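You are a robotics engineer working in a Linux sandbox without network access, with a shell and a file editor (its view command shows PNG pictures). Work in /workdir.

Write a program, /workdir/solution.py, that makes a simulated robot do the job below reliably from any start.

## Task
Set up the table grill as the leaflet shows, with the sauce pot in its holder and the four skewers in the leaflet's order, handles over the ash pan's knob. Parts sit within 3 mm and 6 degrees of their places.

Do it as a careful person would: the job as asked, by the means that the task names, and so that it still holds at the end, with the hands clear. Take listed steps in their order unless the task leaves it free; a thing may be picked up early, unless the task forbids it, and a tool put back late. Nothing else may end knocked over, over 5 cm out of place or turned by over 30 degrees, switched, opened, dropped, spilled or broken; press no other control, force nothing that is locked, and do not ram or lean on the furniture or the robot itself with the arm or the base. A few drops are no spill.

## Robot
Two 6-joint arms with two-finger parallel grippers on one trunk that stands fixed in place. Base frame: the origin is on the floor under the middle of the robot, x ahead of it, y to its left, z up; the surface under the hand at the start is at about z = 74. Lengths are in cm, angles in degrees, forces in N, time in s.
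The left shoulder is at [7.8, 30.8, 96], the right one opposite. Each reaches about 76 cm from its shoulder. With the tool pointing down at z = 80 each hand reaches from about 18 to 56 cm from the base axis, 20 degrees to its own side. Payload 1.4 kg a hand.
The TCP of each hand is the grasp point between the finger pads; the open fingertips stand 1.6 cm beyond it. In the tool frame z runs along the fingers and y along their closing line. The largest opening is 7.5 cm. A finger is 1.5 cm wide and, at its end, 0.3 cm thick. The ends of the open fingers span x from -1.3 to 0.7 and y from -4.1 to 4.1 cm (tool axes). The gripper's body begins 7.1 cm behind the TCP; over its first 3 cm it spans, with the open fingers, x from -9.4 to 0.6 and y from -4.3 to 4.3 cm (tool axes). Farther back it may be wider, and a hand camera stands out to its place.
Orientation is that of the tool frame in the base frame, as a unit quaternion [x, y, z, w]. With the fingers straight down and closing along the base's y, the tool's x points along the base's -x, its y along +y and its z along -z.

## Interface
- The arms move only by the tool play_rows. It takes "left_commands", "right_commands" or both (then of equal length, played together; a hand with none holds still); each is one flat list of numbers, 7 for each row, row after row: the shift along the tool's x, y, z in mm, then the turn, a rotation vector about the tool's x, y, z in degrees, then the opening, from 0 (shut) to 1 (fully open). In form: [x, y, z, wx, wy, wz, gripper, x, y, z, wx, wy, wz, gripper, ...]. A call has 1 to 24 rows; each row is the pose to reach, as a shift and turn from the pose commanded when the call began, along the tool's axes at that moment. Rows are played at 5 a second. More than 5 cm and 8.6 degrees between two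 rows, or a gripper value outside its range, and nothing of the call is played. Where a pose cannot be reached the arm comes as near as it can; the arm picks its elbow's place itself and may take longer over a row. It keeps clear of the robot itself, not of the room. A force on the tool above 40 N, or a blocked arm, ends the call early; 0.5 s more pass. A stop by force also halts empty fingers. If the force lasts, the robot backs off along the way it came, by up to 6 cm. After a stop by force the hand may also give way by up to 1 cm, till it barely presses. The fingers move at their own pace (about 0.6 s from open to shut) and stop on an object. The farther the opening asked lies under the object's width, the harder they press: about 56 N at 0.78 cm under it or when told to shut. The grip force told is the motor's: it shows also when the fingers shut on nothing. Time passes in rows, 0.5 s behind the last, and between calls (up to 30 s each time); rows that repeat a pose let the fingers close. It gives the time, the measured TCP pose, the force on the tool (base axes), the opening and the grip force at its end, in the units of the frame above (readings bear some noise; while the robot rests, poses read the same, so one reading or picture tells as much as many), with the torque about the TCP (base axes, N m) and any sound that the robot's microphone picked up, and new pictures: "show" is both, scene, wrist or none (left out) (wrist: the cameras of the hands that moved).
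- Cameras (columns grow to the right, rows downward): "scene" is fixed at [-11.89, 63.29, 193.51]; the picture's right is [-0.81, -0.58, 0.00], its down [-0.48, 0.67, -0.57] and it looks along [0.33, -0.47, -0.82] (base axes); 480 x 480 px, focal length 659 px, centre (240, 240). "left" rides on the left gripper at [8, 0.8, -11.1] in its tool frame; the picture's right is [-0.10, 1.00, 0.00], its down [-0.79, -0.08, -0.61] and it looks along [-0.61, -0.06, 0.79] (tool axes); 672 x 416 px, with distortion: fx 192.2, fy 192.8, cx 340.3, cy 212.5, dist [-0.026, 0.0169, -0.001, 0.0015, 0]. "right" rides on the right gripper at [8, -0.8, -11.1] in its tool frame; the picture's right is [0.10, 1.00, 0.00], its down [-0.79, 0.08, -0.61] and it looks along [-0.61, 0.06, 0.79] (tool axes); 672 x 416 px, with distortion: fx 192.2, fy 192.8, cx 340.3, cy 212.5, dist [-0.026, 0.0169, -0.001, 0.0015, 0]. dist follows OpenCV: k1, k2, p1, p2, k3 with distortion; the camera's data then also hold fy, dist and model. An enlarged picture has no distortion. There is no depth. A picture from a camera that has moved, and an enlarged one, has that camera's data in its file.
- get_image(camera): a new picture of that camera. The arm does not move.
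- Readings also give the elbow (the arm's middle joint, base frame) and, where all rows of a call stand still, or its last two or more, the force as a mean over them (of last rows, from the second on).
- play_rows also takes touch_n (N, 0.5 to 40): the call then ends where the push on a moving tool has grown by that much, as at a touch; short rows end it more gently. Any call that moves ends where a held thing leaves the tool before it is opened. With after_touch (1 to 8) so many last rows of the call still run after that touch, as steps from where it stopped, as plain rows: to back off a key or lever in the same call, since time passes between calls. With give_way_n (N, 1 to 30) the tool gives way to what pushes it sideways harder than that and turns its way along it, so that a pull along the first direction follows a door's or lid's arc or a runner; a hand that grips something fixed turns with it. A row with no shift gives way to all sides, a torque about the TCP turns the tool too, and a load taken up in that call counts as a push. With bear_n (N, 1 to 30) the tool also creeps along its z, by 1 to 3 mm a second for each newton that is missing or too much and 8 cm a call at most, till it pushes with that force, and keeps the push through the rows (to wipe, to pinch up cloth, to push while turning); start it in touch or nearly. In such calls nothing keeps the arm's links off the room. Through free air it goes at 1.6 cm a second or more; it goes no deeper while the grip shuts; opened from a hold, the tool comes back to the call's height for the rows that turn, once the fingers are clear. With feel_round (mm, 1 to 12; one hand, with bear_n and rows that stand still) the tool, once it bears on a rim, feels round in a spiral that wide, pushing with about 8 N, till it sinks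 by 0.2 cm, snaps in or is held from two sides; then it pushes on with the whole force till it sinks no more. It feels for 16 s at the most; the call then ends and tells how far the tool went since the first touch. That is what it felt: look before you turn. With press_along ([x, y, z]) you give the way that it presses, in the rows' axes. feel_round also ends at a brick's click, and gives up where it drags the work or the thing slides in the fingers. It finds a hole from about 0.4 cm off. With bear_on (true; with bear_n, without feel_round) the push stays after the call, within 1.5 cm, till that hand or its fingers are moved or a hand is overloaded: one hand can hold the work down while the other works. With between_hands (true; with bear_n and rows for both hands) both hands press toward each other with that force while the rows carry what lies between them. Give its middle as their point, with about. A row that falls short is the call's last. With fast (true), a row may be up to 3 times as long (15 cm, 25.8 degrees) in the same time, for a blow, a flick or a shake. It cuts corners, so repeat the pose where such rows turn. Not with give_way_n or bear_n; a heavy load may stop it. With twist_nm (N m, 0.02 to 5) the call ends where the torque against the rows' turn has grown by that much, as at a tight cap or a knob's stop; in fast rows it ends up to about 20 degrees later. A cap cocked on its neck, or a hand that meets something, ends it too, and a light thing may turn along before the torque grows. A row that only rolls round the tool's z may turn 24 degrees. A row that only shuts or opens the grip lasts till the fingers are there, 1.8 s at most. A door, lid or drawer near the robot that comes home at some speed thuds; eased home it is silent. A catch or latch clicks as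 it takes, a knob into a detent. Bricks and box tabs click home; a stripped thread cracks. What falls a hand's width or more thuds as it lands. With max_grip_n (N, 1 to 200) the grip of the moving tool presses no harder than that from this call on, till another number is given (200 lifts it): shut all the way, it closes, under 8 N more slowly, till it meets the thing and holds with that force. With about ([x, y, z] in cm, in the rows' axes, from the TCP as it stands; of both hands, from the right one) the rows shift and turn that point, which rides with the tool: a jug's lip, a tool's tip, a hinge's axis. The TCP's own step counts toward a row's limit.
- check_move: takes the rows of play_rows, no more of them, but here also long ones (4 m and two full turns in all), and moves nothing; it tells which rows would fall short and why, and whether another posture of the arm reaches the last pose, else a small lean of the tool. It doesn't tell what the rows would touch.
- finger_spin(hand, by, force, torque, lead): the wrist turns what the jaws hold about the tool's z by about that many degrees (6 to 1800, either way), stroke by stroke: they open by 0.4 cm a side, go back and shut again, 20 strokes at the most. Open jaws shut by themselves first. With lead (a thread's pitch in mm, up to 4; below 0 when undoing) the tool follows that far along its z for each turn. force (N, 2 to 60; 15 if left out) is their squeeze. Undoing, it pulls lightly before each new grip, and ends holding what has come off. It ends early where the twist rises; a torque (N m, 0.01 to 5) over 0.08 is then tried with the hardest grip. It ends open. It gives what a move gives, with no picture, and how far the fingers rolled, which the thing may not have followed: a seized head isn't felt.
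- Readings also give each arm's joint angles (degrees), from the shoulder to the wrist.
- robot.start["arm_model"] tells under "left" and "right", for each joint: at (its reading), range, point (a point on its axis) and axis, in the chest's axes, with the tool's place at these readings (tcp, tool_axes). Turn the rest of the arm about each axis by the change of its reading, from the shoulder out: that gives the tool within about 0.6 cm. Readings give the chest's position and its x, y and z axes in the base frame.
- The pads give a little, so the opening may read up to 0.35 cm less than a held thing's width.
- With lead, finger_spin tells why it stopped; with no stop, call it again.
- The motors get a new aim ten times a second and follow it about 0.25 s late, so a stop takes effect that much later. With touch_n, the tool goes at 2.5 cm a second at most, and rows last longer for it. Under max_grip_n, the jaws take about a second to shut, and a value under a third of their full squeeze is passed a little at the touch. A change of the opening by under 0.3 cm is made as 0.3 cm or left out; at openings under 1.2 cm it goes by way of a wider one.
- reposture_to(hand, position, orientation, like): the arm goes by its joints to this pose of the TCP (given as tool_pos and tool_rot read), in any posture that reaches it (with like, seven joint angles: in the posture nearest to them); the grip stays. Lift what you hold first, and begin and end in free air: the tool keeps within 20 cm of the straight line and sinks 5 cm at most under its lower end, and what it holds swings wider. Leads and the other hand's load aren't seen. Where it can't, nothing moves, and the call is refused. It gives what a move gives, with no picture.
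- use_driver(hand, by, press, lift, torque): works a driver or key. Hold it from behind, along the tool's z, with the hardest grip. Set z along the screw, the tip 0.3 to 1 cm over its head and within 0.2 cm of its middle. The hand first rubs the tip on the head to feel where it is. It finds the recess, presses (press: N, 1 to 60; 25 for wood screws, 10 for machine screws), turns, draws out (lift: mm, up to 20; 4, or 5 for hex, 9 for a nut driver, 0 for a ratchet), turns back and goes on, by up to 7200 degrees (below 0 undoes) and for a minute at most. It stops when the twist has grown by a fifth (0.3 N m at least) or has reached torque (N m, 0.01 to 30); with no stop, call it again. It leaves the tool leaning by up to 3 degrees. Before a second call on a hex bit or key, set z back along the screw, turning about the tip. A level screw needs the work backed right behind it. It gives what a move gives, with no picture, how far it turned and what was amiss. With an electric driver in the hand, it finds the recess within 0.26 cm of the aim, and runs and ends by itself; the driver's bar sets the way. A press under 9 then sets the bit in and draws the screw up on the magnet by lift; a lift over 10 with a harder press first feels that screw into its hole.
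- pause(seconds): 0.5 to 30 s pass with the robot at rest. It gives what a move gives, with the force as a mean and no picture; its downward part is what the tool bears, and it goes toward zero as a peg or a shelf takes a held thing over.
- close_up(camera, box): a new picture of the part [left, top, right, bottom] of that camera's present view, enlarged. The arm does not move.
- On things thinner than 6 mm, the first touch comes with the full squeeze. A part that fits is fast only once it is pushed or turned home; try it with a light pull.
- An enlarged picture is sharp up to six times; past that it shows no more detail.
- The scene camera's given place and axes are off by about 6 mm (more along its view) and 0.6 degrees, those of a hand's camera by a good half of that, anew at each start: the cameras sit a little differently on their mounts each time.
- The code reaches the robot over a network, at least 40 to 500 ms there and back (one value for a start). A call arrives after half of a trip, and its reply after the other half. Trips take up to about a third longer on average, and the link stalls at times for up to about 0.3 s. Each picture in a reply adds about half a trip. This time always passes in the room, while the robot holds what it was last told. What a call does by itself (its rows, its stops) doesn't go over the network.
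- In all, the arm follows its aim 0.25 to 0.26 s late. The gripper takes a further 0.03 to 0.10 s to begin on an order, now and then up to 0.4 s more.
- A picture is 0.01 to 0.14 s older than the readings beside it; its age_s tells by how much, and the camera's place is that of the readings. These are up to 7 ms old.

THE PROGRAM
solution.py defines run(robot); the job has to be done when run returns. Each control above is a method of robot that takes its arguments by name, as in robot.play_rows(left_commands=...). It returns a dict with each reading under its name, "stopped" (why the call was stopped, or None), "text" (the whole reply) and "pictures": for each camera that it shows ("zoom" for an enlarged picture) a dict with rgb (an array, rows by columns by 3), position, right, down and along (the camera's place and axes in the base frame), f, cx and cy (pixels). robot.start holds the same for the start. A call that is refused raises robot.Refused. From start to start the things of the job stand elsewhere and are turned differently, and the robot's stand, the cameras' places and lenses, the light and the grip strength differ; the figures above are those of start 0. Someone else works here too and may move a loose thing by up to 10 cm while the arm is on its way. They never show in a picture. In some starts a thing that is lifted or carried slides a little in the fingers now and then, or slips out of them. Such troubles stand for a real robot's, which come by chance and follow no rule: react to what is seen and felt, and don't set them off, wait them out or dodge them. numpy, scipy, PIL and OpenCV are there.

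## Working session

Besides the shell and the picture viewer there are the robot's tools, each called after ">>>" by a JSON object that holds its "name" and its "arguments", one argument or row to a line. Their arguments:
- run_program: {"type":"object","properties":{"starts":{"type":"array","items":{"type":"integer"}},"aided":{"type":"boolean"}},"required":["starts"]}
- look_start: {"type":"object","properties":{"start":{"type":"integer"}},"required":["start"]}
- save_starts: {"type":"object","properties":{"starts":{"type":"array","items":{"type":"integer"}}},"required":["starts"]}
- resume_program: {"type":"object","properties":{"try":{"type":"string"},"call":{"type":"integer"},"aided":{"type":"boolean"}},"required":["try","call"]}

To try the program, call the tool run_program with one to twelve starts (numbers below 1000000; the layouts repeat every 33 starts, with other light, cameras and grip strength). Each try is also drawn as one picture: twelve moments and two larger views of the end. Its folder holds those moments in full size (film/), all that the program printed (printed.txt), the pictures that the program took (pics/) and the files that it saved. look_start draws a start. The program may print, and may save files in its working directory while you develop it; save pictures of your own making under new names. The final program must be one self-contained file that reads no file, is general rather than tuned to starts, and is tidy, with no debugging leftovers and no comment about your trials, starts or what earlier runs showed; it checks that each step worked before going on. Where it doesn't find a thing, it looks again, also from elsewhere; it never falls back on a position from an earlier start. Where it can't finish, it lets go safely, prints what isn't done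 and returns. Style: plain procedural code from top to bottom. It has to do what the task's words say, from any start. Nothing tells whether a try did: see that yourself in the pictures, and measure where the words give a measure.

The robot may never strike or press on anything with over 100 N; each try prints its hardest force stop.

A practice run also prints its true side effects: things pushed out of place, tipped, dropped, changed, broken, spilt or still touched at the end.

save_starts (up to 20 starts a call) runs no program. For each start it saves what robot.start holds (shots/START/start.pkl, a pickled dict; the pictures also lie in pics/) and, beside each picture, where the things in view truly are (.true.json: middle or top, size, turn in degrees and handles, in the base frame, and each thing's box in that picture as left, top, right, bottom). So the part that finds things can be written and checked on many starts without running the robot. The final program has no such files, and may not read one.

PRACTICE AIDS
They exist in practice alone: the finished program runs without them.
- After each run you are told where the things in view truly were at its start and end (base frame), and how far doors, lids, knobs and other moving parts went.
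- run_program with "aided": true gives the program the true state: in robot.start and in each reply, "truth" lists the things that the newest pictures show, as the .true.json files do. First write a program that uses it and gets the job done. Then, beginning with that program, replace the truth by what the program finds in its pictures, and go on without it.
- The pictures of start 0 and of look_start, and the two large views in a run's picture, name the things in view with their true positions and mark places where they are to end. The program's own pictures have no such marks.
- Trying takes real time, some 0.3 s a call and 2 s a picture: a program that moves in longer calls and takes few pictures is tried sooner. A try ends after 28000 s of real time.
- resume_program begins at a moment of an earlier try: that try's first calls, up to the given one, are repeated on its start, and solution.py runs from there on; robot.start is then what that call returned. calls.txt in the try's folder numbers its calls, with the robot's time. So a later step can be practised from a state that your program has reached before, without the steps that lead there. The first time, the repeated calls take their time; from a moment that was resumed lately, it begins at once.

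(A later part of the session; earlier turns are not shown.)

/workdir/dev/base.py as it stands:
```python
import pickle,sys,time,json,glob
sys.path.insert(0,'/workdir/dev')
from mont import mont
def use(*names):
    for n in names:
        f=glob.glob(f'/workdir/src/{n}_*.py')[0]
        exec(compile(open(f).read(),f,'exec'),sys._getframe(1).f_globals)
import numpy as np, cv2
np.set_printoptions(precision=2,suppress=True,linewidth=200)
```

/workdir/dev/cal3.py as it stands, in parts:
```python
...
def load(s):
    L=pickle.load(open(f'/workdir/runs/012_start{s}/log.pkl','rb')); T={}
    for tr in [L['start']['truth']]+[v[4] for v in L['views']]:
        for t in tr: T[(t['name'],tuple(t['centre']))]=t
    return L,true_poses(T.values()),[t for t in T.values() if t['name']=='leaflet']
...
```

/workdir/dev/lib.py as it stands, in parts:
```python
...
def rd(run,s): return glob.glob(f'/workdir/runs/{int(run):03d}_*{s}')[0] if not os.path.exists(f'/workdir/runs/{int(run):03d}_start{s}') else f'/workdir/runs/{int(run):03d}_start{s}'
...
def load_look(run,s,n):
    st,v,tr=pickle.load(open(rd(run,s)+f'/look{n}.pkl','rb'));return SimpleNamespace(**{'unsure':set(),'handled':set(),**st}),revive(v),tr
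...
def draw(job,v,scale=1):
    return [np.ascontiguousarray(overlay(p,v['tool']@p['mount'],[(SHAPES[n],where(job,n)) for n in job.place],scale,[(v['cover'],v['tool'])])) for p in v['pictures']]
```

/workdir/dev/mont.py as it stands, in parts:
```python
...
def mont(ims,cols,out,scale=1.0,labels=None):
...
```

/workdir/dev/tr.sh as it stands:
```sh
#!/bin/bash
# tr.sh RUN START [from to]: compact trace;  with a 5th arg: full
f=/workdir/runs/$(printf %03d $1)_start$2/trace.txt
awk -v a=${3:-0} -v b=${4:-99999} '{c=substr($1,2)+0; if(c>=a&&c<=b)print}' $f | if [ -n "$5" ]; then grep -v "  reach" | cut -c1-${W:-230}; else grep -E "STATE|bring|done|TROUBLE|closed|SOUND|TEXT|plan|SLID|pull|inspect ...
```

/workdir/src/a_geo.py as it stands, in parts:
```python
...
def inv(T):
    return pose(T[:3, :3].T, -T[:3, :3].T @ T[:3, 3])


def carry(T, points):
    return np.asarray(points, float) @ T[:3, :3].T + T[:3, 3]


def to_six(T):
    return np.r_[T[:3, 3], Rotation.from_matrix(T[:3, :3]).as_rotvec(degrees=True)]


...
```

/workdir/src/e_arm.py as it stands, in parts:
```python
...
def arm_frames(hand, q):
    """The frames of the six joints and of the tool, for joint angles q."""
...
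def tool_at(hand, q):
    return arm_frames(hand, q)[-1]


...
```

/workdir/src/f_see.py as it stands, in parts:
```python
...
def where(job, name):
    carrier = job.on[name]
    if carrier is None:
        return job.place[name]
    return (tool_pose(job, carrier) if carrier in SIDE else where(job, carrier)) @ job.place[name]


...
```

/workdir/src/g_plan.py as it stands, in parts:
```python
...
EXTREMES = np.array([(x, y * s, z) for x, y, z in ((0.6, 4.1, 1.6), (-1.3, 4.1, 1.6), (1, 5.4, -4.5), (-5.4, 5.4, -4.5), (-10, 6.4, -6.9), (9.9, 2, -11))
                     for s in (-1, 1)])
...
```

```bash
cd /workdir/dev; ./tr.sh 21 20 135 152 f; cat show2.py; python3 show2.py 21 20 24 24w 25 25w
```

```text
[139 341 347] look 24 r corr 0.08 0.2 *grill 0.83/4428 *ash p 0.45/5174  | grill true [ 2.93 11.27  3.2 ] err [ 0.13 -0.14  0.56] yaw -0.2 tilt 0 est 0.0
[139 341 347] done ash pan [ 0.01 -4.64 -0.    0.16]
[139 341 347] STATE ash pan
[143 349 353]   register 0 0.75 [-0.06 -0.   -0.02 -0.03  0.14  0.14]
[143 349 353] look 25 r corr 0.11 0.2 *grill 0.84/5736 *ash p 0.38/3752  | ash pan true [ 0.12 -6.72  2.8 ] err [-0.11 -0.06 -0.  ] yaw 0.2 tilt 14 est 0.0
[143 349 353] TROUBLE the ash pan is not seen where it was
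[145 357 357] STATE ash pan
[149 364 362]   register 0 0.73 [ 0.04  0.02  0.03 -0.12 -0.12  0.17]
[149 364 362] look 26 r corr 0.03 0.1 *grill 0.84/5210 *ash p 0.35/3750  | ash pan true [ 0.12 -6.72  2.8 ] err [-0.11 -0.06 -0.  ] yaw 0.2 tilt 14 est 0.0
[149 364 362] TROUBLE the ash pan is not seen where it was
[151 371 367] STATE ash pan
from lib import *
run,s=sys.argv[1:3];ims=[];lab=[]
for n in sys.argv[3:]:
    job,v,tr=load_look(run,int(s),n.rstrip('rw'));k=0 if 'w' in n else 1
    ims.append(v['pictures'][k]['rgb'][::-1,::-1,::-1] if 'r' in n else draw(job,v)[k][::-1,::-1]);lab.append(n)
mont(ims,2,'/workdir/view/a.png',1,lab)
```

View /workdir/view/a.png

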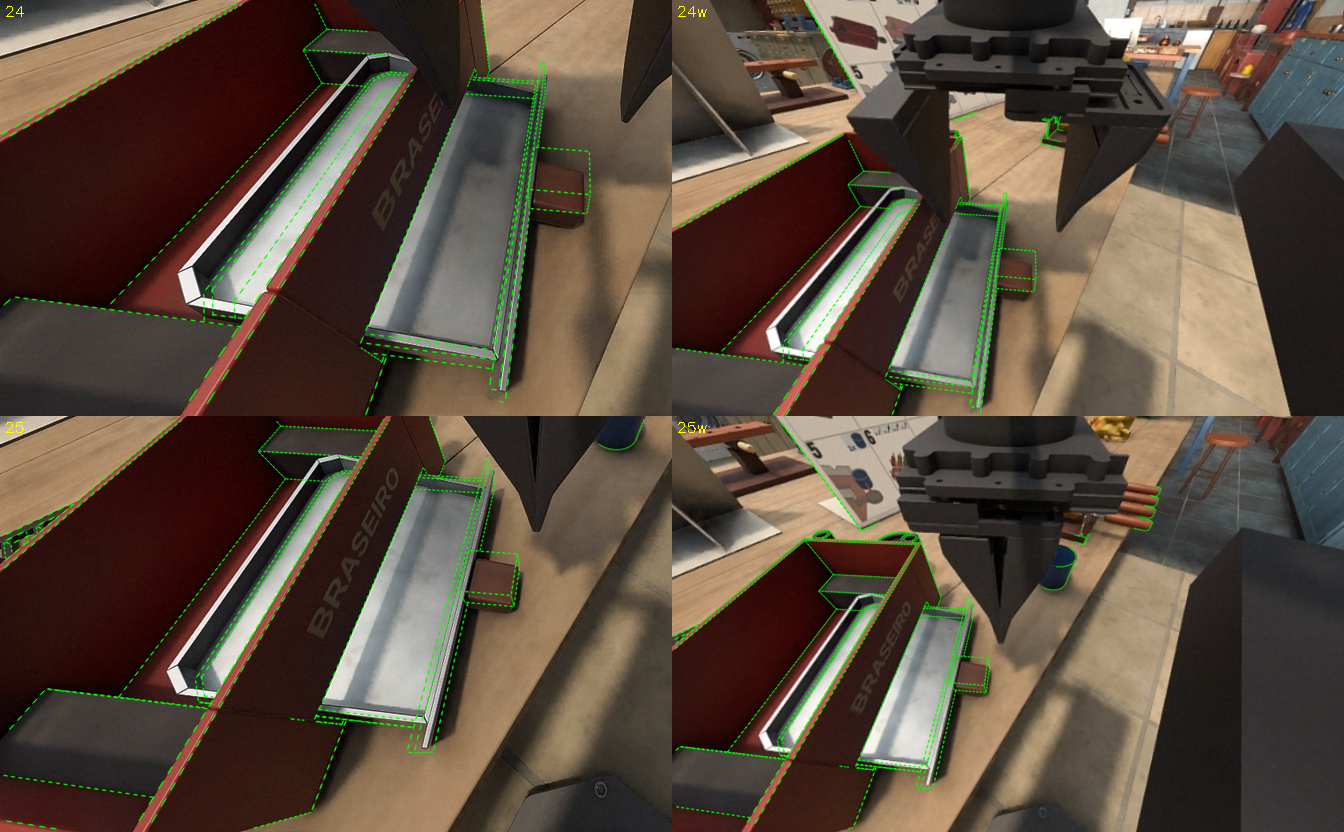

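```bash
cd /workdir/dev; for s in 0 2 11 14 28; do echo == $s; ./tr.sh 21 $s | grep -v STATE | head -16; grep -A3 "done ash" ../runs/021_start$s/trace.txt | grep -o "ash pan true.*" | head -1; done; W=200 ./tr.sh 21 0 70 150 f | grep -v register
```

```text
== 0
[25 51 80] plan 3 [ 44.94  -6.41  74.     0.     0.   -69.46] [('pot', 'left')]
[41 110 124] closed pot 4.75 [ 0.09  0.16 -0.05  0.38  0.34 -0.13]
[74 191 194] closed grill 0.40 [ 0.09  0.19  0.26 -0.26  0.11  0.04]
[107 269 257] closed grill 0.40 [ 0.04  0.05 -0.16 -0.24  0.05  0.04]
[118 292 280] TROUBLE the grill does not move
[120 299 286] plan 1 [ 45.22  -8.68  74.     0.     0.   -73.23] []
[120 299 286] bring ash pan 5.16 right 9 0
[126 311 298] TEXT ["right hand out of reach, approached as far as the arm can: row 9 (row 9: the arm would meet the robot's body; short by 1.0 cm and 1.0 degrees)"]
[127 314 299] TEXT ["right hand out of reach, approached as far as the arm can: row 1 (row 1: the arm would meet the robot's body; short by 1.5 cm and 1.0 degrees)"]
[128 315 300] TEXT ["right hand out of reach, approached as far as the arm can: row 1 (row 1: the arm would meet the robot's body; short by 1.5 cm and 1.0 degrees)"]
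[131 316 302] TEXT ["right hand out of reach, approached as far as the arm can: row 1 (row 1: the arm would meet the robot's body; short by 1.7 cm and 1.0 degrees)"]
[132 317 302] TEXT ["right hand out of reach, approached as far as the arm can: row 1 (row 1: the arm would meet the robot's body; short by 1.8 cm and 1.0 degrees)"]
[133 318 303] TEXT ["right hand out of reach, approached as far as the arm can: row 1 (row 1: the arm would meet the robot's body; short by 1.9 cm and 1.0 degrees)"]
[135 318 304] TROUBLE the fingers do not get round the ash pan
[136 318 305] TEXT ["right hand out of reach, approached as far as the arm can: row 1 (row 1: the arm would meet the robot's body; short by 0.9 cm and 1.0 degrees)"]
[137 321 306] bring ash pan 9.46 right 9 0
== 2
[23 49 77] plan 5 [ 46.61 -15.05  74.     0.     0.   -35.81] []
[36 98 115] closed grill 0.40 [-0.06 -0.06  0.01  0.15 -0.06 -0.19]
[52 140 165] bring ash pan 1.48 right 12 0
[63 165 185] TROUBLE the fingers do not get round the ash pan
[65 174 190] bring ash pan 5.48 right 12 0
[84 215 223] TROUBLE the fingers do not get round the ash pan
[86 223 227] bring ash pan inf left 0 0
[101 266 257] closed ash pan 3.55 [ 0.13  0.05 -0.18  0.9   0.02  0.12]
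[118 309 304] done ash pan None
[118 309 304] bring ash pan 1.68 right 1 0
[132 351 334] closed ash pan 3.55 [-0.    0.05  0.12 -0.24 -0.28  0.14]
[160 416 404] done ash pan [-0.11 -4.58 -0.    0.  ]
[164 424 411] TROUBLE the ash pan is not seen where it was
[170 440 422] TROUBLE the ash pan is not seen where it was
[176 455 434] TROUBLE the ash pan is not seen where it was
ash pan true [ 0.08 -6.76  2.8 ] err [-0.19  0.04 -0.  ] yaw -1.0 tilt 14 est 0.0
== 11
[49 120 143] plan 8 [ 50.31 -15.82  74.     0.     0.   -60.52] [('pot', 'right')]
[63 160 172] closed pot 4.69 [ 0.05  0.15  0.03  0.01 -0.17 -0.25]
[92 225 232] closed grill 0.37 [-0.   -0.09  0.06  0.08  0.07 -0.05]
[113 282 297] bring ash pan inf left 0 0
[121 304 316] TEXT ['stops so far: 1, the hardest at 40 N', 'stopped in row 12 (left hand): the force on the tool passed its limit at 40 N (the readings are from after th
[121 308 316] TROUBLE the left arm was stopped: stopped in row 12 (left hand): the force on the tool passed its limit at 40 N (the readings are from after the stop); the 
[122 308 319] TEXT ['stops so far: 1, the hardest at 40 N']
[122 313 319] bring ash pan inf left 0 0
[123 313 323] TEXT ['stops so far: 1, the hardest at 40 N']
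[124 319 327] TEXT ['stops so far: 1, the hardest at 40 N']
[125 324 330] TEXT ['stops so far: 1, the hardest at 40 N']
[126 330 331] TEXT ['stops so far: 1, the hardest at 40 N']
[127 331 333] TEXT ['stops so far: 1, the hardest at 40 N']
[130 335 338] TEXT ['stops so far: 1, the hardest at 40 N']
[131 340 341] TEXT ['stops so far: 1, the hardest at 40 N']
[134 344 344] TEXT ['stops so far: 1, the hardest at 40 N']
== 14
[25 52 86] plan 19 [ 45.91  -7.32  74.    -0.    -0.   -91.01] [('pot', 'right')]
[48 122 152] closed pot 4.68 [-0.14  0.25  0.27 -0.36 -0.7   0.09]
[80 189 219] closed grill 0.40 [ 0.07 -0.08 -0.06 -0.19 -0.06 -0.06]
[124 300 339] closed grill 0.40 [-0.07  0.09  0.01 -0.13  0.08  0.05]
[144 348 396] bring ash pan 0.98 left 1 0
[159 386 425] closed ash pan 3.56 [-0.09 -0.08 -0.1  -0.18  0.27  0.07]
[189 450 497] done ash pan [ 0.11 -4.63 -0.    0.58]
[197 476 516] TROUBLE the ash pan is not seen where it was
[203 490 527] TROUBLE the ash pan is not seen where it was
[209 504 538] TROUBLE the ash pan is not seen where it was
[215 518 549] TROUBLE the ash pan is not seen where it was
[221 532 560] TROUBLE the ash pan is not seen where it was
ash pan true [ 0.03 -6.95  2.7 ] err [0.08 0.18 0.1 ] yaw -0.6 tilt 17 est 0.0
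== 28
[25 53 91] plan 8 [ 42.07   1.21  74.     0.     0.   -26.66] [('pot', 'right'), ('ash pan', 'left')]
[44 118 141] closed pot 4.77 [ 0.07 -0.11  0.05 -0.04 -0.32  0.06]
[75 193 207] closed ash pan 3.55 [-0.03  0.14  0.08 -0.56  0.11  0.24]
[107 269 271] closed grill 0.38 [ 0.04  0.09  0.07 -0.12  0.06  0.  ]
[136 345 352] bring ash pan 2.46 left 3 0
[148 374 372] closed ash pan 3.55 [-0.04  0.05  0.12 -0.21  0.   -0.34]
[172 434 443] TROUBLE the ash pan does not go into its slot
[174 441 450] bring ash pan 3.98 left 3 0
[178 448 460]   SLID ash pan [0.34 0.68 0.52 0.33] [ 0.25  0.01  0.77  0.47 -3.84 -0.45]
[192 479 496] TROUBLE the ash pan does not go into its slot
[207 515 538] bring ash pan 0.00 right 1 0
[224 561 573] closed ash pan 3.55 [ 0.06  0.04 -0.06 -0.06 -0.03 -0.22]
[253 623 640] done ash pan [ 0.09 -4.53  0.    0.03]
[257 631 647] TROUBLE the ash pan is not seen where it was
[263 645 658] TROUBLE the ash pan is not seen where it was
[269 659 669] TROUBLE the ash pan is not seen where it was
ash pan true [ 0.05 -6.81  2.8 ] err [0.04 0.14 0.  ] yaw -0.0 tilt 14 est 0.0
[73 190 192] look 9 r corr 0.10 0.1 *grill 0.73/6182 
[73 190 192] home grill None 0 [0.21 0.28]
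[74 191 194] closed grill 0.40 [ 0.09  0.19  0.26 -0.26  0.11  0.04]
[75 196 199] drag 0 [ 1.49 -0.49 -0.04 -0.12  0.02 -8.05] lag [ 0.55  0.44 -0.22 -0.18  0.01  7.94] 0.40 [-5.1, -3.1, -0.3]
[77 202 207] drag 1 [ 2.54 -0.81 -0.06 -1.21 -3.21 -2.42] lag [ 2.31  1.3  -0.35 -1.37  3.27 10.41] 0.48 [0.6, -4.6, -0.5]
[80 206 213] look 10 r corr 0.38 0.6 *grill 0.25/5587 grate 0.43/6560 
[80 206 213] drag 2 [ 2.32 -1.   -0.23 -2.04 -6.1  -0.38] lag [ 3.91  2.15 -0.41 -2.86  6.55 10.61] 0.53 [2.7, -7.5, -0.3]
[83 212 218] look 11 r corr 0.27 0.7 *grill 0.41/5562 
[89 221 225] look 12 r corr 0.10 0.5 *grill 0.75/5500 grate 0.42/7984 
[96 243 238] look 13 r corr 0.19 2.9 *grill 0.69/6724 leafl 0.47/674 
[101 256 246] look 14 r corr 0.03 0.2 *grill 0.71/6975 leafl 0.41/421 
[101 256 246] home grill None 3.60 [0.12 0.15]
[106 268 255] look 15 r corr 0.07 0.1 *grill 0.74/6433 leafl 0.44/346 
[106 268 255] home grill None 0 [0.07 0.17]
[107 269 257] closed grill 0.40 [ 0.04  0.05 -0.16 -0.24  0.05  0.04]
[108 274 262] drag 0 [ 2.48 -0.79 -0.23 -2.09 -2.5  -3.47] lag [-1.87 -0.62  0.12  2.   -2.66  3.61] 0.42 [0.3, -4.8, 1.4]
[109 278 267] drag 1 [ 2.3  -0.57 -0.36 -3.07 -5.32 -2.76] lag [-3.52 -1.08  0.12  3.05 -5.51  6.37] 0.46 [-3.7, -10.8, 0.9]
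[112 282 273] look 16 r corr 0.25 0.5 *grill 0.36/5375 leafl 0.46/309 
[118 292 280] look 17 r corr 0.27 0.4 *grill 0.66/6210 leafl 0.29/291 
[118 292 280] TROUBLE the grill does not move
[120 299 284] STATE ash pan
[120 299 286] plan 1 [ 45.22  -8.68  74.     0.     0.   -73.23] []
[120 299 286] STATE ash pan
[120 299 286] bring ash pan 5.16 right 9 0
[125 311 297] look 18 r corr 0.76 0.9 *ash p 0.59/5772 first 0.49/785 
[126 311 298] TEXT ["right hand out of reach, approached as far as the arm can: row 9 (row 9: the arm would meet the robot's body; short by 1.0 cm and 1.0 degrees)"]
[127 314 299] TEXT ["right hand out of reach, approached as far as the arm can: row 1 (row 1: the arm would meet the robot's body; short by 1.5 cm and 1.0 degrees)"]
[128 315 300] TEXT ["right hand out of reach, approached as far as the arm can: row 1 (row 1: the arm would meet the robot's body; short by 1.5 cm and 1.0 degrees)"]
[130 316 301] look 19 r corr 0.20 0.1 *ash p 0.57/6304 
[130 316 301] home ash pan None 3.60 [0.42 0.94]
[131 316 302] TEXT ["right hand out of reach, approached as far as the arm can: row 1 (row 1: the arm would meet the robot's body; short by 1.7 cm and 1.0 degrees)"]
[132 317 302] TEXT ["right hand out of reach, approached as far as the arm can: row 1 (row 1: the arm would meet the robot's body; short by 1.8 cm and 1.0 degrees)"]
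[133 318 303] TEXT ["right hand out of reach, approached as far as the arm can: row 1 (row 1: the arm would meet the robot's body; short by 1.9 cm and 1.0 degrees)"]
[135 318 304] look 20 r corr 0.05 0.1 *ash p 0.56/6213 
[135 318 304] home ash pan None 0 [0.38 4.53]
[135 318 304] TROUBLE the fingers do not get round the ash pan
[136 318 305] TEXT ["right hand out of reach, approached as far as the arm can: row 1 (row 1: the arm would meet the robot's body; short by 0.9 cm and 1.0 degrees)"]
[137 321 306] STATE ash pan
[137 321 306] bring ash pan 9.46 right 9 0
[145 346 324] look 21 l corr 0.21 0.6 *ash p 0.73/3995 
[148 351 329] look 22 l corr 0.02 0.1 *ash p 0.72/3702 
[148 351 329] home ash pan None 3.60 [0.22 0.1 ]
```

```bash
cd /workdir/dev; W=200 ./tr.sh 21 28 150 192 f | grep -v register;  grep -E "^\[1(6|7)" ../runs/021_start28/trace.txt | grep reach; W=200 ./tr.sh 21 11 113 160 f | grep -v -E "register|stops so far"; cat > show3.py <<'E'
from lib import *
ims=[];lab=[]
for a in sys.argv[1:]:
    run,s,n=a.split(':')
    job,v,tr=load_look(run,int(s),n.rstrip('rw'));k=0 if 'w' in n else 1
    ims.append(v['pictures'][k]['rgb'][::-1,::-1,::-1] if 'r' in n else draw(job,v)[k][::-1,::-1]);lab.append(a)
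mont(ims,2,'/workdir/view/a.png',1,lab)
E
python3 show3.py 21:0:10w 21:0:16w
```

```text
[156 398 398] look 24 l corr 1.11 1.0 *grill 0.66/1947 *ash p 0.77/7496  | ash pan true [ -0.66 -16.41  11.5 ] err [-0.06 -0.1   0.03] yaw -0.0 tilt 1 est 1.7
[160 406 406] look 25 l corr 0.13 0.3 *grill 0.66/2033 *ash p 0.79/7462 peppe 0.46/428  | ash pan true [ -0.31 -15.03   5.3 ] err [ 0.03 -0.21  0.09] yaw 0.1 tilt 1 est 1.2
[160 406 406] home grill ash pan 2.50 [0.59 0.45]
[165 418 421] look 26 l corr 0.14 0.3 *grill 0.78/2009 *ash p 0.78/7451 peppe 0.42/429  | ash pan true [  0.08 -15.4    3.2 ] err [-0.02 -0.3   0.12] yaw 0.2 tilt 1 est 0.2
[165 418 422] home grill ash pan 0 [0.11 0.19]
[168 424 430] look 27 l corr 0.33 0.4 *grill 0.77/1965 *ash p 0.79/7487 peppe 0.44/418  | ash pan true [ -0.11 -14.05   3.1 ] err [ 0.04 -0.27  0.04] yaw 0.0 tilt 4 est 2.8
[168 424 430] home grill ash pan 0 [1.7 0.4]
[171 428 436] look 28 l corr 0.01 0.0 *grill 0.75/1974 *ash p 0.80/7488 peppe 0.44/419  | ash pan true [  0.03 -14.1    3.1 ] err [ 0.04 -0.23  0.12] yaw 0.1 tilt 4 est 3.4
[171 428 436] home grill ash pan 0 [1.71 0.62]
[172 434 443] TROUBLE the ash pan does not go into its slot
[174 441 450] STATE ash pan
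[174 441 450] bring ash pan 3.98 left 3 0
[178 448 460]   SLID ash pan [0.34 0.68 0.52 0.33] [ 0.25  0.01  0.77  0.47 -3.84 -0.45]
[178 448 460] look 29 l corr 0.26 0.5 *grill 0.67/1786 *ash p 0.70/7499  | ash pan true [  0.3  -15.63  12.8 ] err [ 0.18 -0.06 -0.16] yaw 1.1 tilt 6 est 4.7
[182 457 470] look 30 l corr 0.12 0.1 *grill 0.66/2274 *ash p 0.75/7392 leafl 0.50/249  | ash pan true [ -0.54 -15.02   4.9 ] err [ 0.22 -0.08 -0.08] yaw 1.1 tilt 1 est 1.1
[182 457 470] home grill ash pan 2.50 [0.73 1.01]
[185 462 476] look 31 l corr 0.17 0.3 *grill 0.78/2197 *ash p 0.75/7409 peppe 0.50/444  | ash pan true [ -0.4  -15.07   2.5 ] err [ 0.01 -0.17 -0.04] yaw 1.0 tilt 1 est 1.0
[185 462 476] home grill ash pan 0 [0.64 0.85]
[188 468 484] look 32 l corr 0.19 0.3 *grill 0.75/2251 *ash p 0.77/7381 leafl 0.47/221 peppe 0.44/421  | ash pan true [  0.16 -14.15   3.1 ] err [ 0.02 -0.12 -0.05] yaw 0.8 tilt 4 est 3.0
[188 468 484] home grill ash pan 0 [1.66 0.52]
[191 473 489] look 33 l corr 0.05 0.1 *grill 0.75/2269 *ash p 0.78/7367 peppe 0.43/425  | ash pan true [  0.25 -14.11   3.1 ] err [ 0.02 -0.13 -0.07] yaw 1.1 tilt 4 est 3.2
[191 473 489] home grill ash pan 0 [1.64 0.55]
[192 479 496] TROUBLE the ash pan does not go into its slot
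[161 411 412]   reach [0.32 0.1 ] [ 0.04  0.31 -0.01]
[162 415 416]   reach [0.35 0.26] [-0.11  0.31 -0.19]
[163 418 420]   reach [0.09 0.22] [-0.02 -0.07  0.2 ]
[166 424 428]   reach [1.4 0.4] [-0.53 -1.2   0.16]
[169 428 434]   reach [1.7  0.63] [-0.64 -1.47  0.42]
[113 282 297] look 13 r corr 0.21 0.2 *grill 0.80/7318 
[113 282 297] STATE ash pan
[113 282 297] bring ash pan inf left 0 0
[120 304 313] look 14 l corr 0.54 2.2 *ash p 0.64/6787 
[121 308 316] TROUBLE the left arm was stopped: stopped in row 12 (left hand): the force on the tool passed its limit at 40 N (the readings are from after the stop); the commanded pose is now the meas
[122 313 319] STATE ash pan
[122 313 319] bring ash pan inf left 0 0
[129 335 335] look 15 l corr 0.27 1.1 *ash p 0.77/5376 
[133 344 342] look 16 l corr 0.31 0.6 *ash p 0.56/6090 
[133 344 342] home ash pan None 3.60 [0.65 0.12]
[137 352 348] look 17 l corr 0.20 0.8 *ash p 0.70/5944 grate 0.49/5729 
[137 352 348] home ash pan None 3.60 [0.21 0.42]
[142 364 356] look 18 l corr 0.18 0.1 *ash p 0.77/6768 grate 0.46/6608 
[142 364 356] home ash pan None 0 [0.19 0.23]
[143 366 357] closed ash pan 3.57 [-0.11 -0.09 -0.22  0.66 -0.15  0.04]
[151 390 383] look 19 l corr 0.67 1.0 *ash p 0.76/6605 
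[154 396 390] look 20 l corr 0.05 0.2 *ash p 0.79/6616 
[154 396 390] home None ash pan 1.20 [0.57 0.41]
```

View /workdir/view/a.png

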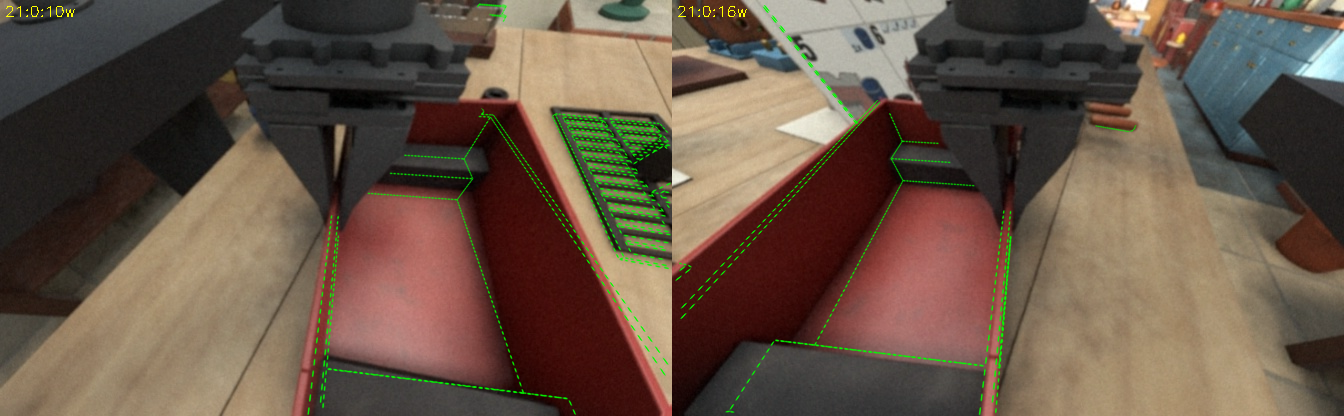

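```bash
cd /workdir/dev; sed -n 118,124p ../runs/021_start11/calls.txt | cut -c1-300; python3 - <<'E'
from lib import *
job,v,tr=load_look(21,11,14)
print(job.attempt,v['joints'],to_six(v['tool']), to_six(inv(where(job,'ash pan'))@v['tool']))
job=SimpleNamespace(**pickle.load(open(rd(21,11)+'/state_122.pkl','rb')))
print(job.reply['left_force'],job.reply['left_joint angles'])
job,v,tr=load_look(21,11,18)
print(job.attempt,v['joints'])
E
for s in 2 11 14 20 28; do echo == $s; grep -E " drag " ../runs/021_start$s/trace.txt | awk 'NR%2==1' | sed -E 's/\[([0-9]+) [0-9]+ [0-9]+\] //; s/ +/ /g' | cut -c1-130; done;  python3 show3.py 21:11:14w 21:11:18w
```

```text
118 304.4 s play_rows
119 304.6 s get_image
120 304.8 s close_up
121 308.1 s play_rows
122 313.4 s play_rows
123 319.0 s play_rows
124 324.5 s play_rows
('ash pan', 'left', 8) [ 21.8  68.5  29.8  68.3  66.5 -67.6] [ 56.47   8.12  83.36 114.21 111.94 -26.71] [   0.74   -0.9     9.43 -174.93   -0.4    40.21]
[1.8, -1.0, -0.2] [22.8, 71.3, 0.0, 26.5, 72.1, 68.2, -67.1]
('ash pan', 'left', 0) [ 17.5  69.2  48.9  55.1  79.1 105.9]
== 2
drag 0 [-0.56 -1. -0.12 -0.51 0.53 2.69] lag [ 0.15 -1.2 -0.1 0.55 0.63 -2.81] 0.40 [-2.5, -3.7, -0.6]
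drag 2 [ 0.37 -0.54 -0.34 -3.02 1.58 -0.72] lag [ 1.5 -2.5 -0.12 3.54 5.05 -1.53] 0.47 [-6.2, -7.2, 0.5]
drag 4 [ 2.57 1.13 0.84 -0.15 -7.02 -1.82] lag [-2.14 -0.57 -0.02 0.38 -3.44 0.7 ] 0.40 [1.2, -6.3, 0.2]
== 11
drag 0 [-0.01 0.08 -0.01 -0.15 -1.1 5.71] lag [-0.46 -0.55 -0.06 0.32 -1.07 -5.6 ] 0.37 [-0.7, -2.1, -0.9]
drag 2 [-0.74 0.67 -0.08 0.07 -0.21 1.54] lag [ 0.25 -0.15 -0.11 -0.09 -0.56 -7.22] 0.41 [0.5, 0.5, 0.7]
drag 4 [-0.13 -0.17 -0.08 0.28 0.28 -0.15] lag [ 0.76 -0.23 -0.15 -0.28 -0.02 -8.1 ] 0.41 [-0.5, 1.3, 0.0]
drag 6 [ 4.29 0. 0.49 1.67 -4.43 -6.56] lag [-3.98 1.26 0.08 -2.42 -7.93 1.44] 0.44 [8.8, -6.5, 0.1]
== 14
drag 0 [-0.14 -0.03 -0.23 -1.57 -0.57 -4.14] lag [-0.52 -0.3 0.43 1.79 -1.77 3.91] 0.40 [-1.3, -0.4, -0.1]
drag 2 [-0.23 0.79 -0.23 0.23 -0.58 -0.62] lag [-0. -0.57 0.26 2.6 -0.45 5.91] 0.48 [-0.9, 1.5, 0.3]
drag 4 [-0.09 0.55 -0.34 1.83 -0.69 -0.29] lag [ 0.7 -0.74 -0.15 3.03 1.13 6.71] 0.52 [-1.3, -1.0, 0.3]
drag 6 [-1.16 0.77 0.5 3.07 1.81 0.21] lag [ 2.16 -3.09 -1.04 6.28 2.29 5.88] 0.48 [9.2, -7.4, -0.6]
drag 8 [ 1.99 -1.1 0.5 1.78 -0.24 1.26] lag [ 1.63 -0.98 -0.4 3.07 2.52 5.6 ] 0.40 [2.0, -0.9, 0.2]
drag 10 [ 1.27 -0.76 -0.32 0.61 -4.37 1.91] lag [ 0.96 1.95 0.14 -2.94 1.4 4.19] 0.48 [-6.1, -3.1, -0.1]
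drag 12 [-0.14 -0.27 -0.27 -0.59 -4.37 0.39] lag [ 0.6 1.89 0.33 -2.93 0.25 4.24] 0.48 [-7.2, -4.1, -0.6]
drag 1 [ 0.21 0.04 -0.25 -0.91 1.66 0.64] lag [-0.55 0.04 0.36 0.59 -1.64 5.05] 0.40 [-1.7, 1.9, 0.0]
drag 3 [-0.03 0.79 -0.01 -0.26 0.83 -0.14] lag [-0.06 -0.66 0.33 0.98 -1.74 5.46] 0.40 [0.8, 0.5, -0.3]
drag 5 [ 0.68 0.52 -0.73 2.29 1.56 1.34] lag [ 0.58 -1.62 0.37 2.4 -1.03 1.73] 0.48 [6.3, -1.7, -1.2]
== 20
drag 0 [ 2.42 1.35 0.3 1.63 -1.28 -8.17] lag [-1.46 1.07 -0.22 -1.73 -1.39 8.15] 0.43 [1.7, -1.0, -1.1]
drag 2 [ 2.72 -0.89 0.35 0.55 -13.11 1.24] lag [ -5.72 -0.29 -0.06 1.25 -12.73 7.57] 0.38 [5.8, -9.6, 2.5]
drag 4 [ -0.22 -0.54 0.15 -0.29 -12.46 0.2 ] lag [ -5.38 -0.72 0.04 2.02 -11.95 8.9 ] 0.41 [2.7, -11.8, 1.4]
drag 6 [ -0.59 -0.85 -0.11 -2.98 -10.99 0.03] lag [ -4.18 -1.56 0.01 4.35 -10.03 8.25] 0.49 [-2.8, -10.8, 2.5]
== 28
drag 0 [ 2.02 1.83 0.29 2.25 -1.93 -0.96] lag [-1.78 1.43 -0.07 -2.21 -2.15 1.36] 0.45 [4.2, -6.7, -0.9]
drag 2 [ 2. -1.16 0.34 1.57 -5.84 -4.72] lag [-3.88 0.94 -0.07 -1.01 -5.9 10.31] 0.48 [3.2, -10.0, 0.4]
drag 4 [ 0.12 -0.95 0.24 -0.48 -8.81 0.18] lag [-4.73 -0.63 -0.17 1.74 -8.55 11. ] 0.45 [4.4, -8.8, 2.3]
drag 6 [-1.47 0.01 0.09 -1.87 -4.99 1.18] lag [-2.6 -1.46 -0.44 2.4 -4.19 7.62] 0.45 [-0.6, -8.4, 1.9]
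```

View /workdir/view/a.png

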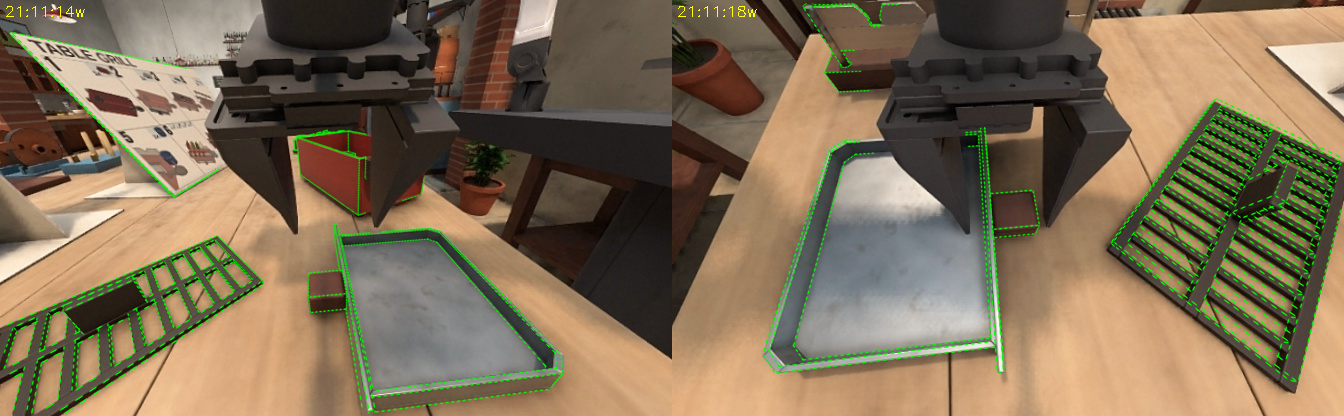

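```bash
cd /workdir/dev; python3 - <<'E'
from lib import *
for n in (19,20):
    job,v,tr=load_look(21,0,n)
    T=tool_at('right',v['joints']);print(v['joints'],T[:3,3]);print(carry(T,EXTREMES)[-4:]);print(np.array([F[:3,3] for F in arm_frames('right',v['joints'])]))
    print(job.reply['left_tool_pos'])
E
cat x_body.py | head -40; grep -h -v "^\[.*TEXT" ../runs/020_*/trace.txt | head -40 | cut -c1-160
```

```text
[ 69.2  66.2  40.8  44.4 114.9  48.6] [31.13 24.86 82.87]
[[37.02 18.59 93.57]
 [33.45 30.79 95.04]
 [17.86 18.56 85.53]
 [16.74 22.37 85.98]]
[[  6.   -30.    96.  ]
 [  6.71 -28.13  96.  ]
 [ 15.29  -5.55 106.65]
 [ 24.23  17.99 105.23]
 [ 25.49  21.3   98.73]
 [ 25.49  21.3   98.73]
 [ 31.13  24.86  82.87]]
[22.72, 49.26, 99.71]
[ 69.2  66.2  40.7  44.4 114.9  48.6] [31.14 24.9  82.93]
[[37.03 18.61 93.63]
 [33.45 30.81 95.11]
 [17.87 18.59 85.57]
 [16.75 22.4  86.03]]
[[  6.   -30.    96.  ]
 [  6.71 -28.13  96.  ]
 [ 15.29  -5.55 106.65]
 [ 24.23  17.99 105.27]
 [ 25.49  21.32  98.78]
 [ 25.49  21.32  98.78]
 [ 31.14  24.9   82.93]]
[22.72, 49.26, 99.71]
def run(robot):
    import re
    job=new_job(robot);out=[];hand='left';stand_aside(job,'right');travel(job,hand,aimed(hand,(34,10,100)))
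    first=True
    for y in (-10,0,10,20,30,42,55):
        for head,tilt in ((-90,0),(0,0),(-90,24)):
            row=[]
            for x in (12,16,18,20,22,24,27):
                P=[pinch((x,y,z),head,tilt) for z in np.arange(98,74,-1.0)]
                ok=np.array([joint_room(joints_for(hand,T))>0 for T in P])
                if not ok.any(): row.append(' J ');continue
                P=[T for T,o in zip(P,ok) if o]
                rows=[np.r_[to_six(inv(job.aim[hand])@T)*[10,10,10,1,1,1],0.4] for T in P]
                r=robot.check_move(left_commands=np.ravel(rows).tolist())
                m=re.search(r"row (\d+)[^;]*?robot",r['text'])
                if m and first: TRACE(r['text']);TRACE(list(r));first=False
                out.append((x,y,head,tilt,[T[2,3] for T in P],r['text']))
                row.append('%3d'%P[int(m.group(1))-1][2,3] if m else ' ok')
            TRACE(y,head,tilt,' '.join(row))
    _pk.dump(out,open('body.pkl','wb'))
[3 14 9] left hand would fall short: row 10, 11, 12, 13, 14, 15, 16, 17, 18, 19, 20, 21, 22 (row 10: the arm would meet the robot's body; short by 0.6 cm and 0.
[3 14 9] ['stopped', 'text', 'left hand would fall short', 'pictures']
[3 14 10] -10 -90 0  87  87  87  87  81  ok  ok
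[3 14 12] -10 0 0  87  87  75  75  75  75  ok
[3 14 14] -10 -90 24  87  87  87  87  82  ok  ok
[3 14 16] 0 -90 0  87  87  87  87  81  ok  ok
[3 14 18] 0 0 0  87  87  75  75  75  75  ok
[3 14 20] 0 -90 24  87  87  87  87  82  ok  ok
[3 14 23] 10 -90 0  87  87  87  87  81  ok  ok
[3 14 25] 10 0 0  87  87  75  75  75  75  ok
[3 14 28] 10 -90 24  87  87  87  87  82  ok  ok
[3 14 30] 20 -90 0  90  87  87  87  81  ok  ok
[3 14 32] 20 0 0  91  87  77  75  75  75  ok
[3 14 34] 20 -90 24  89  87  87  87  82  ok  ok
[3 14 37] 30 -90 0  95  98  93  87  81  ok  ok
[3 14 39] 30 0 0  97  94  92  91  88  75  ok
[3 14 41] 30 -90 24  90  94  93  87  82  ok  ok
[3 14 42] 42 -90 0  J   J   J   J   81  ok  ok
[3 14 45] 42 0 0  87  87  75  75  75  75  ok
[3 14 45] 42 -90 24  J   J   J   J   J   J   J 
[3 14 45] 55 -90 0  J   J   J   J   J   J   J 
[3 14 47] 55 0 0  ok  ok  ok  ok  ok  ok  ok
[3 14 47] 55 -90 24  J   J   J   J   J   J   J 
```

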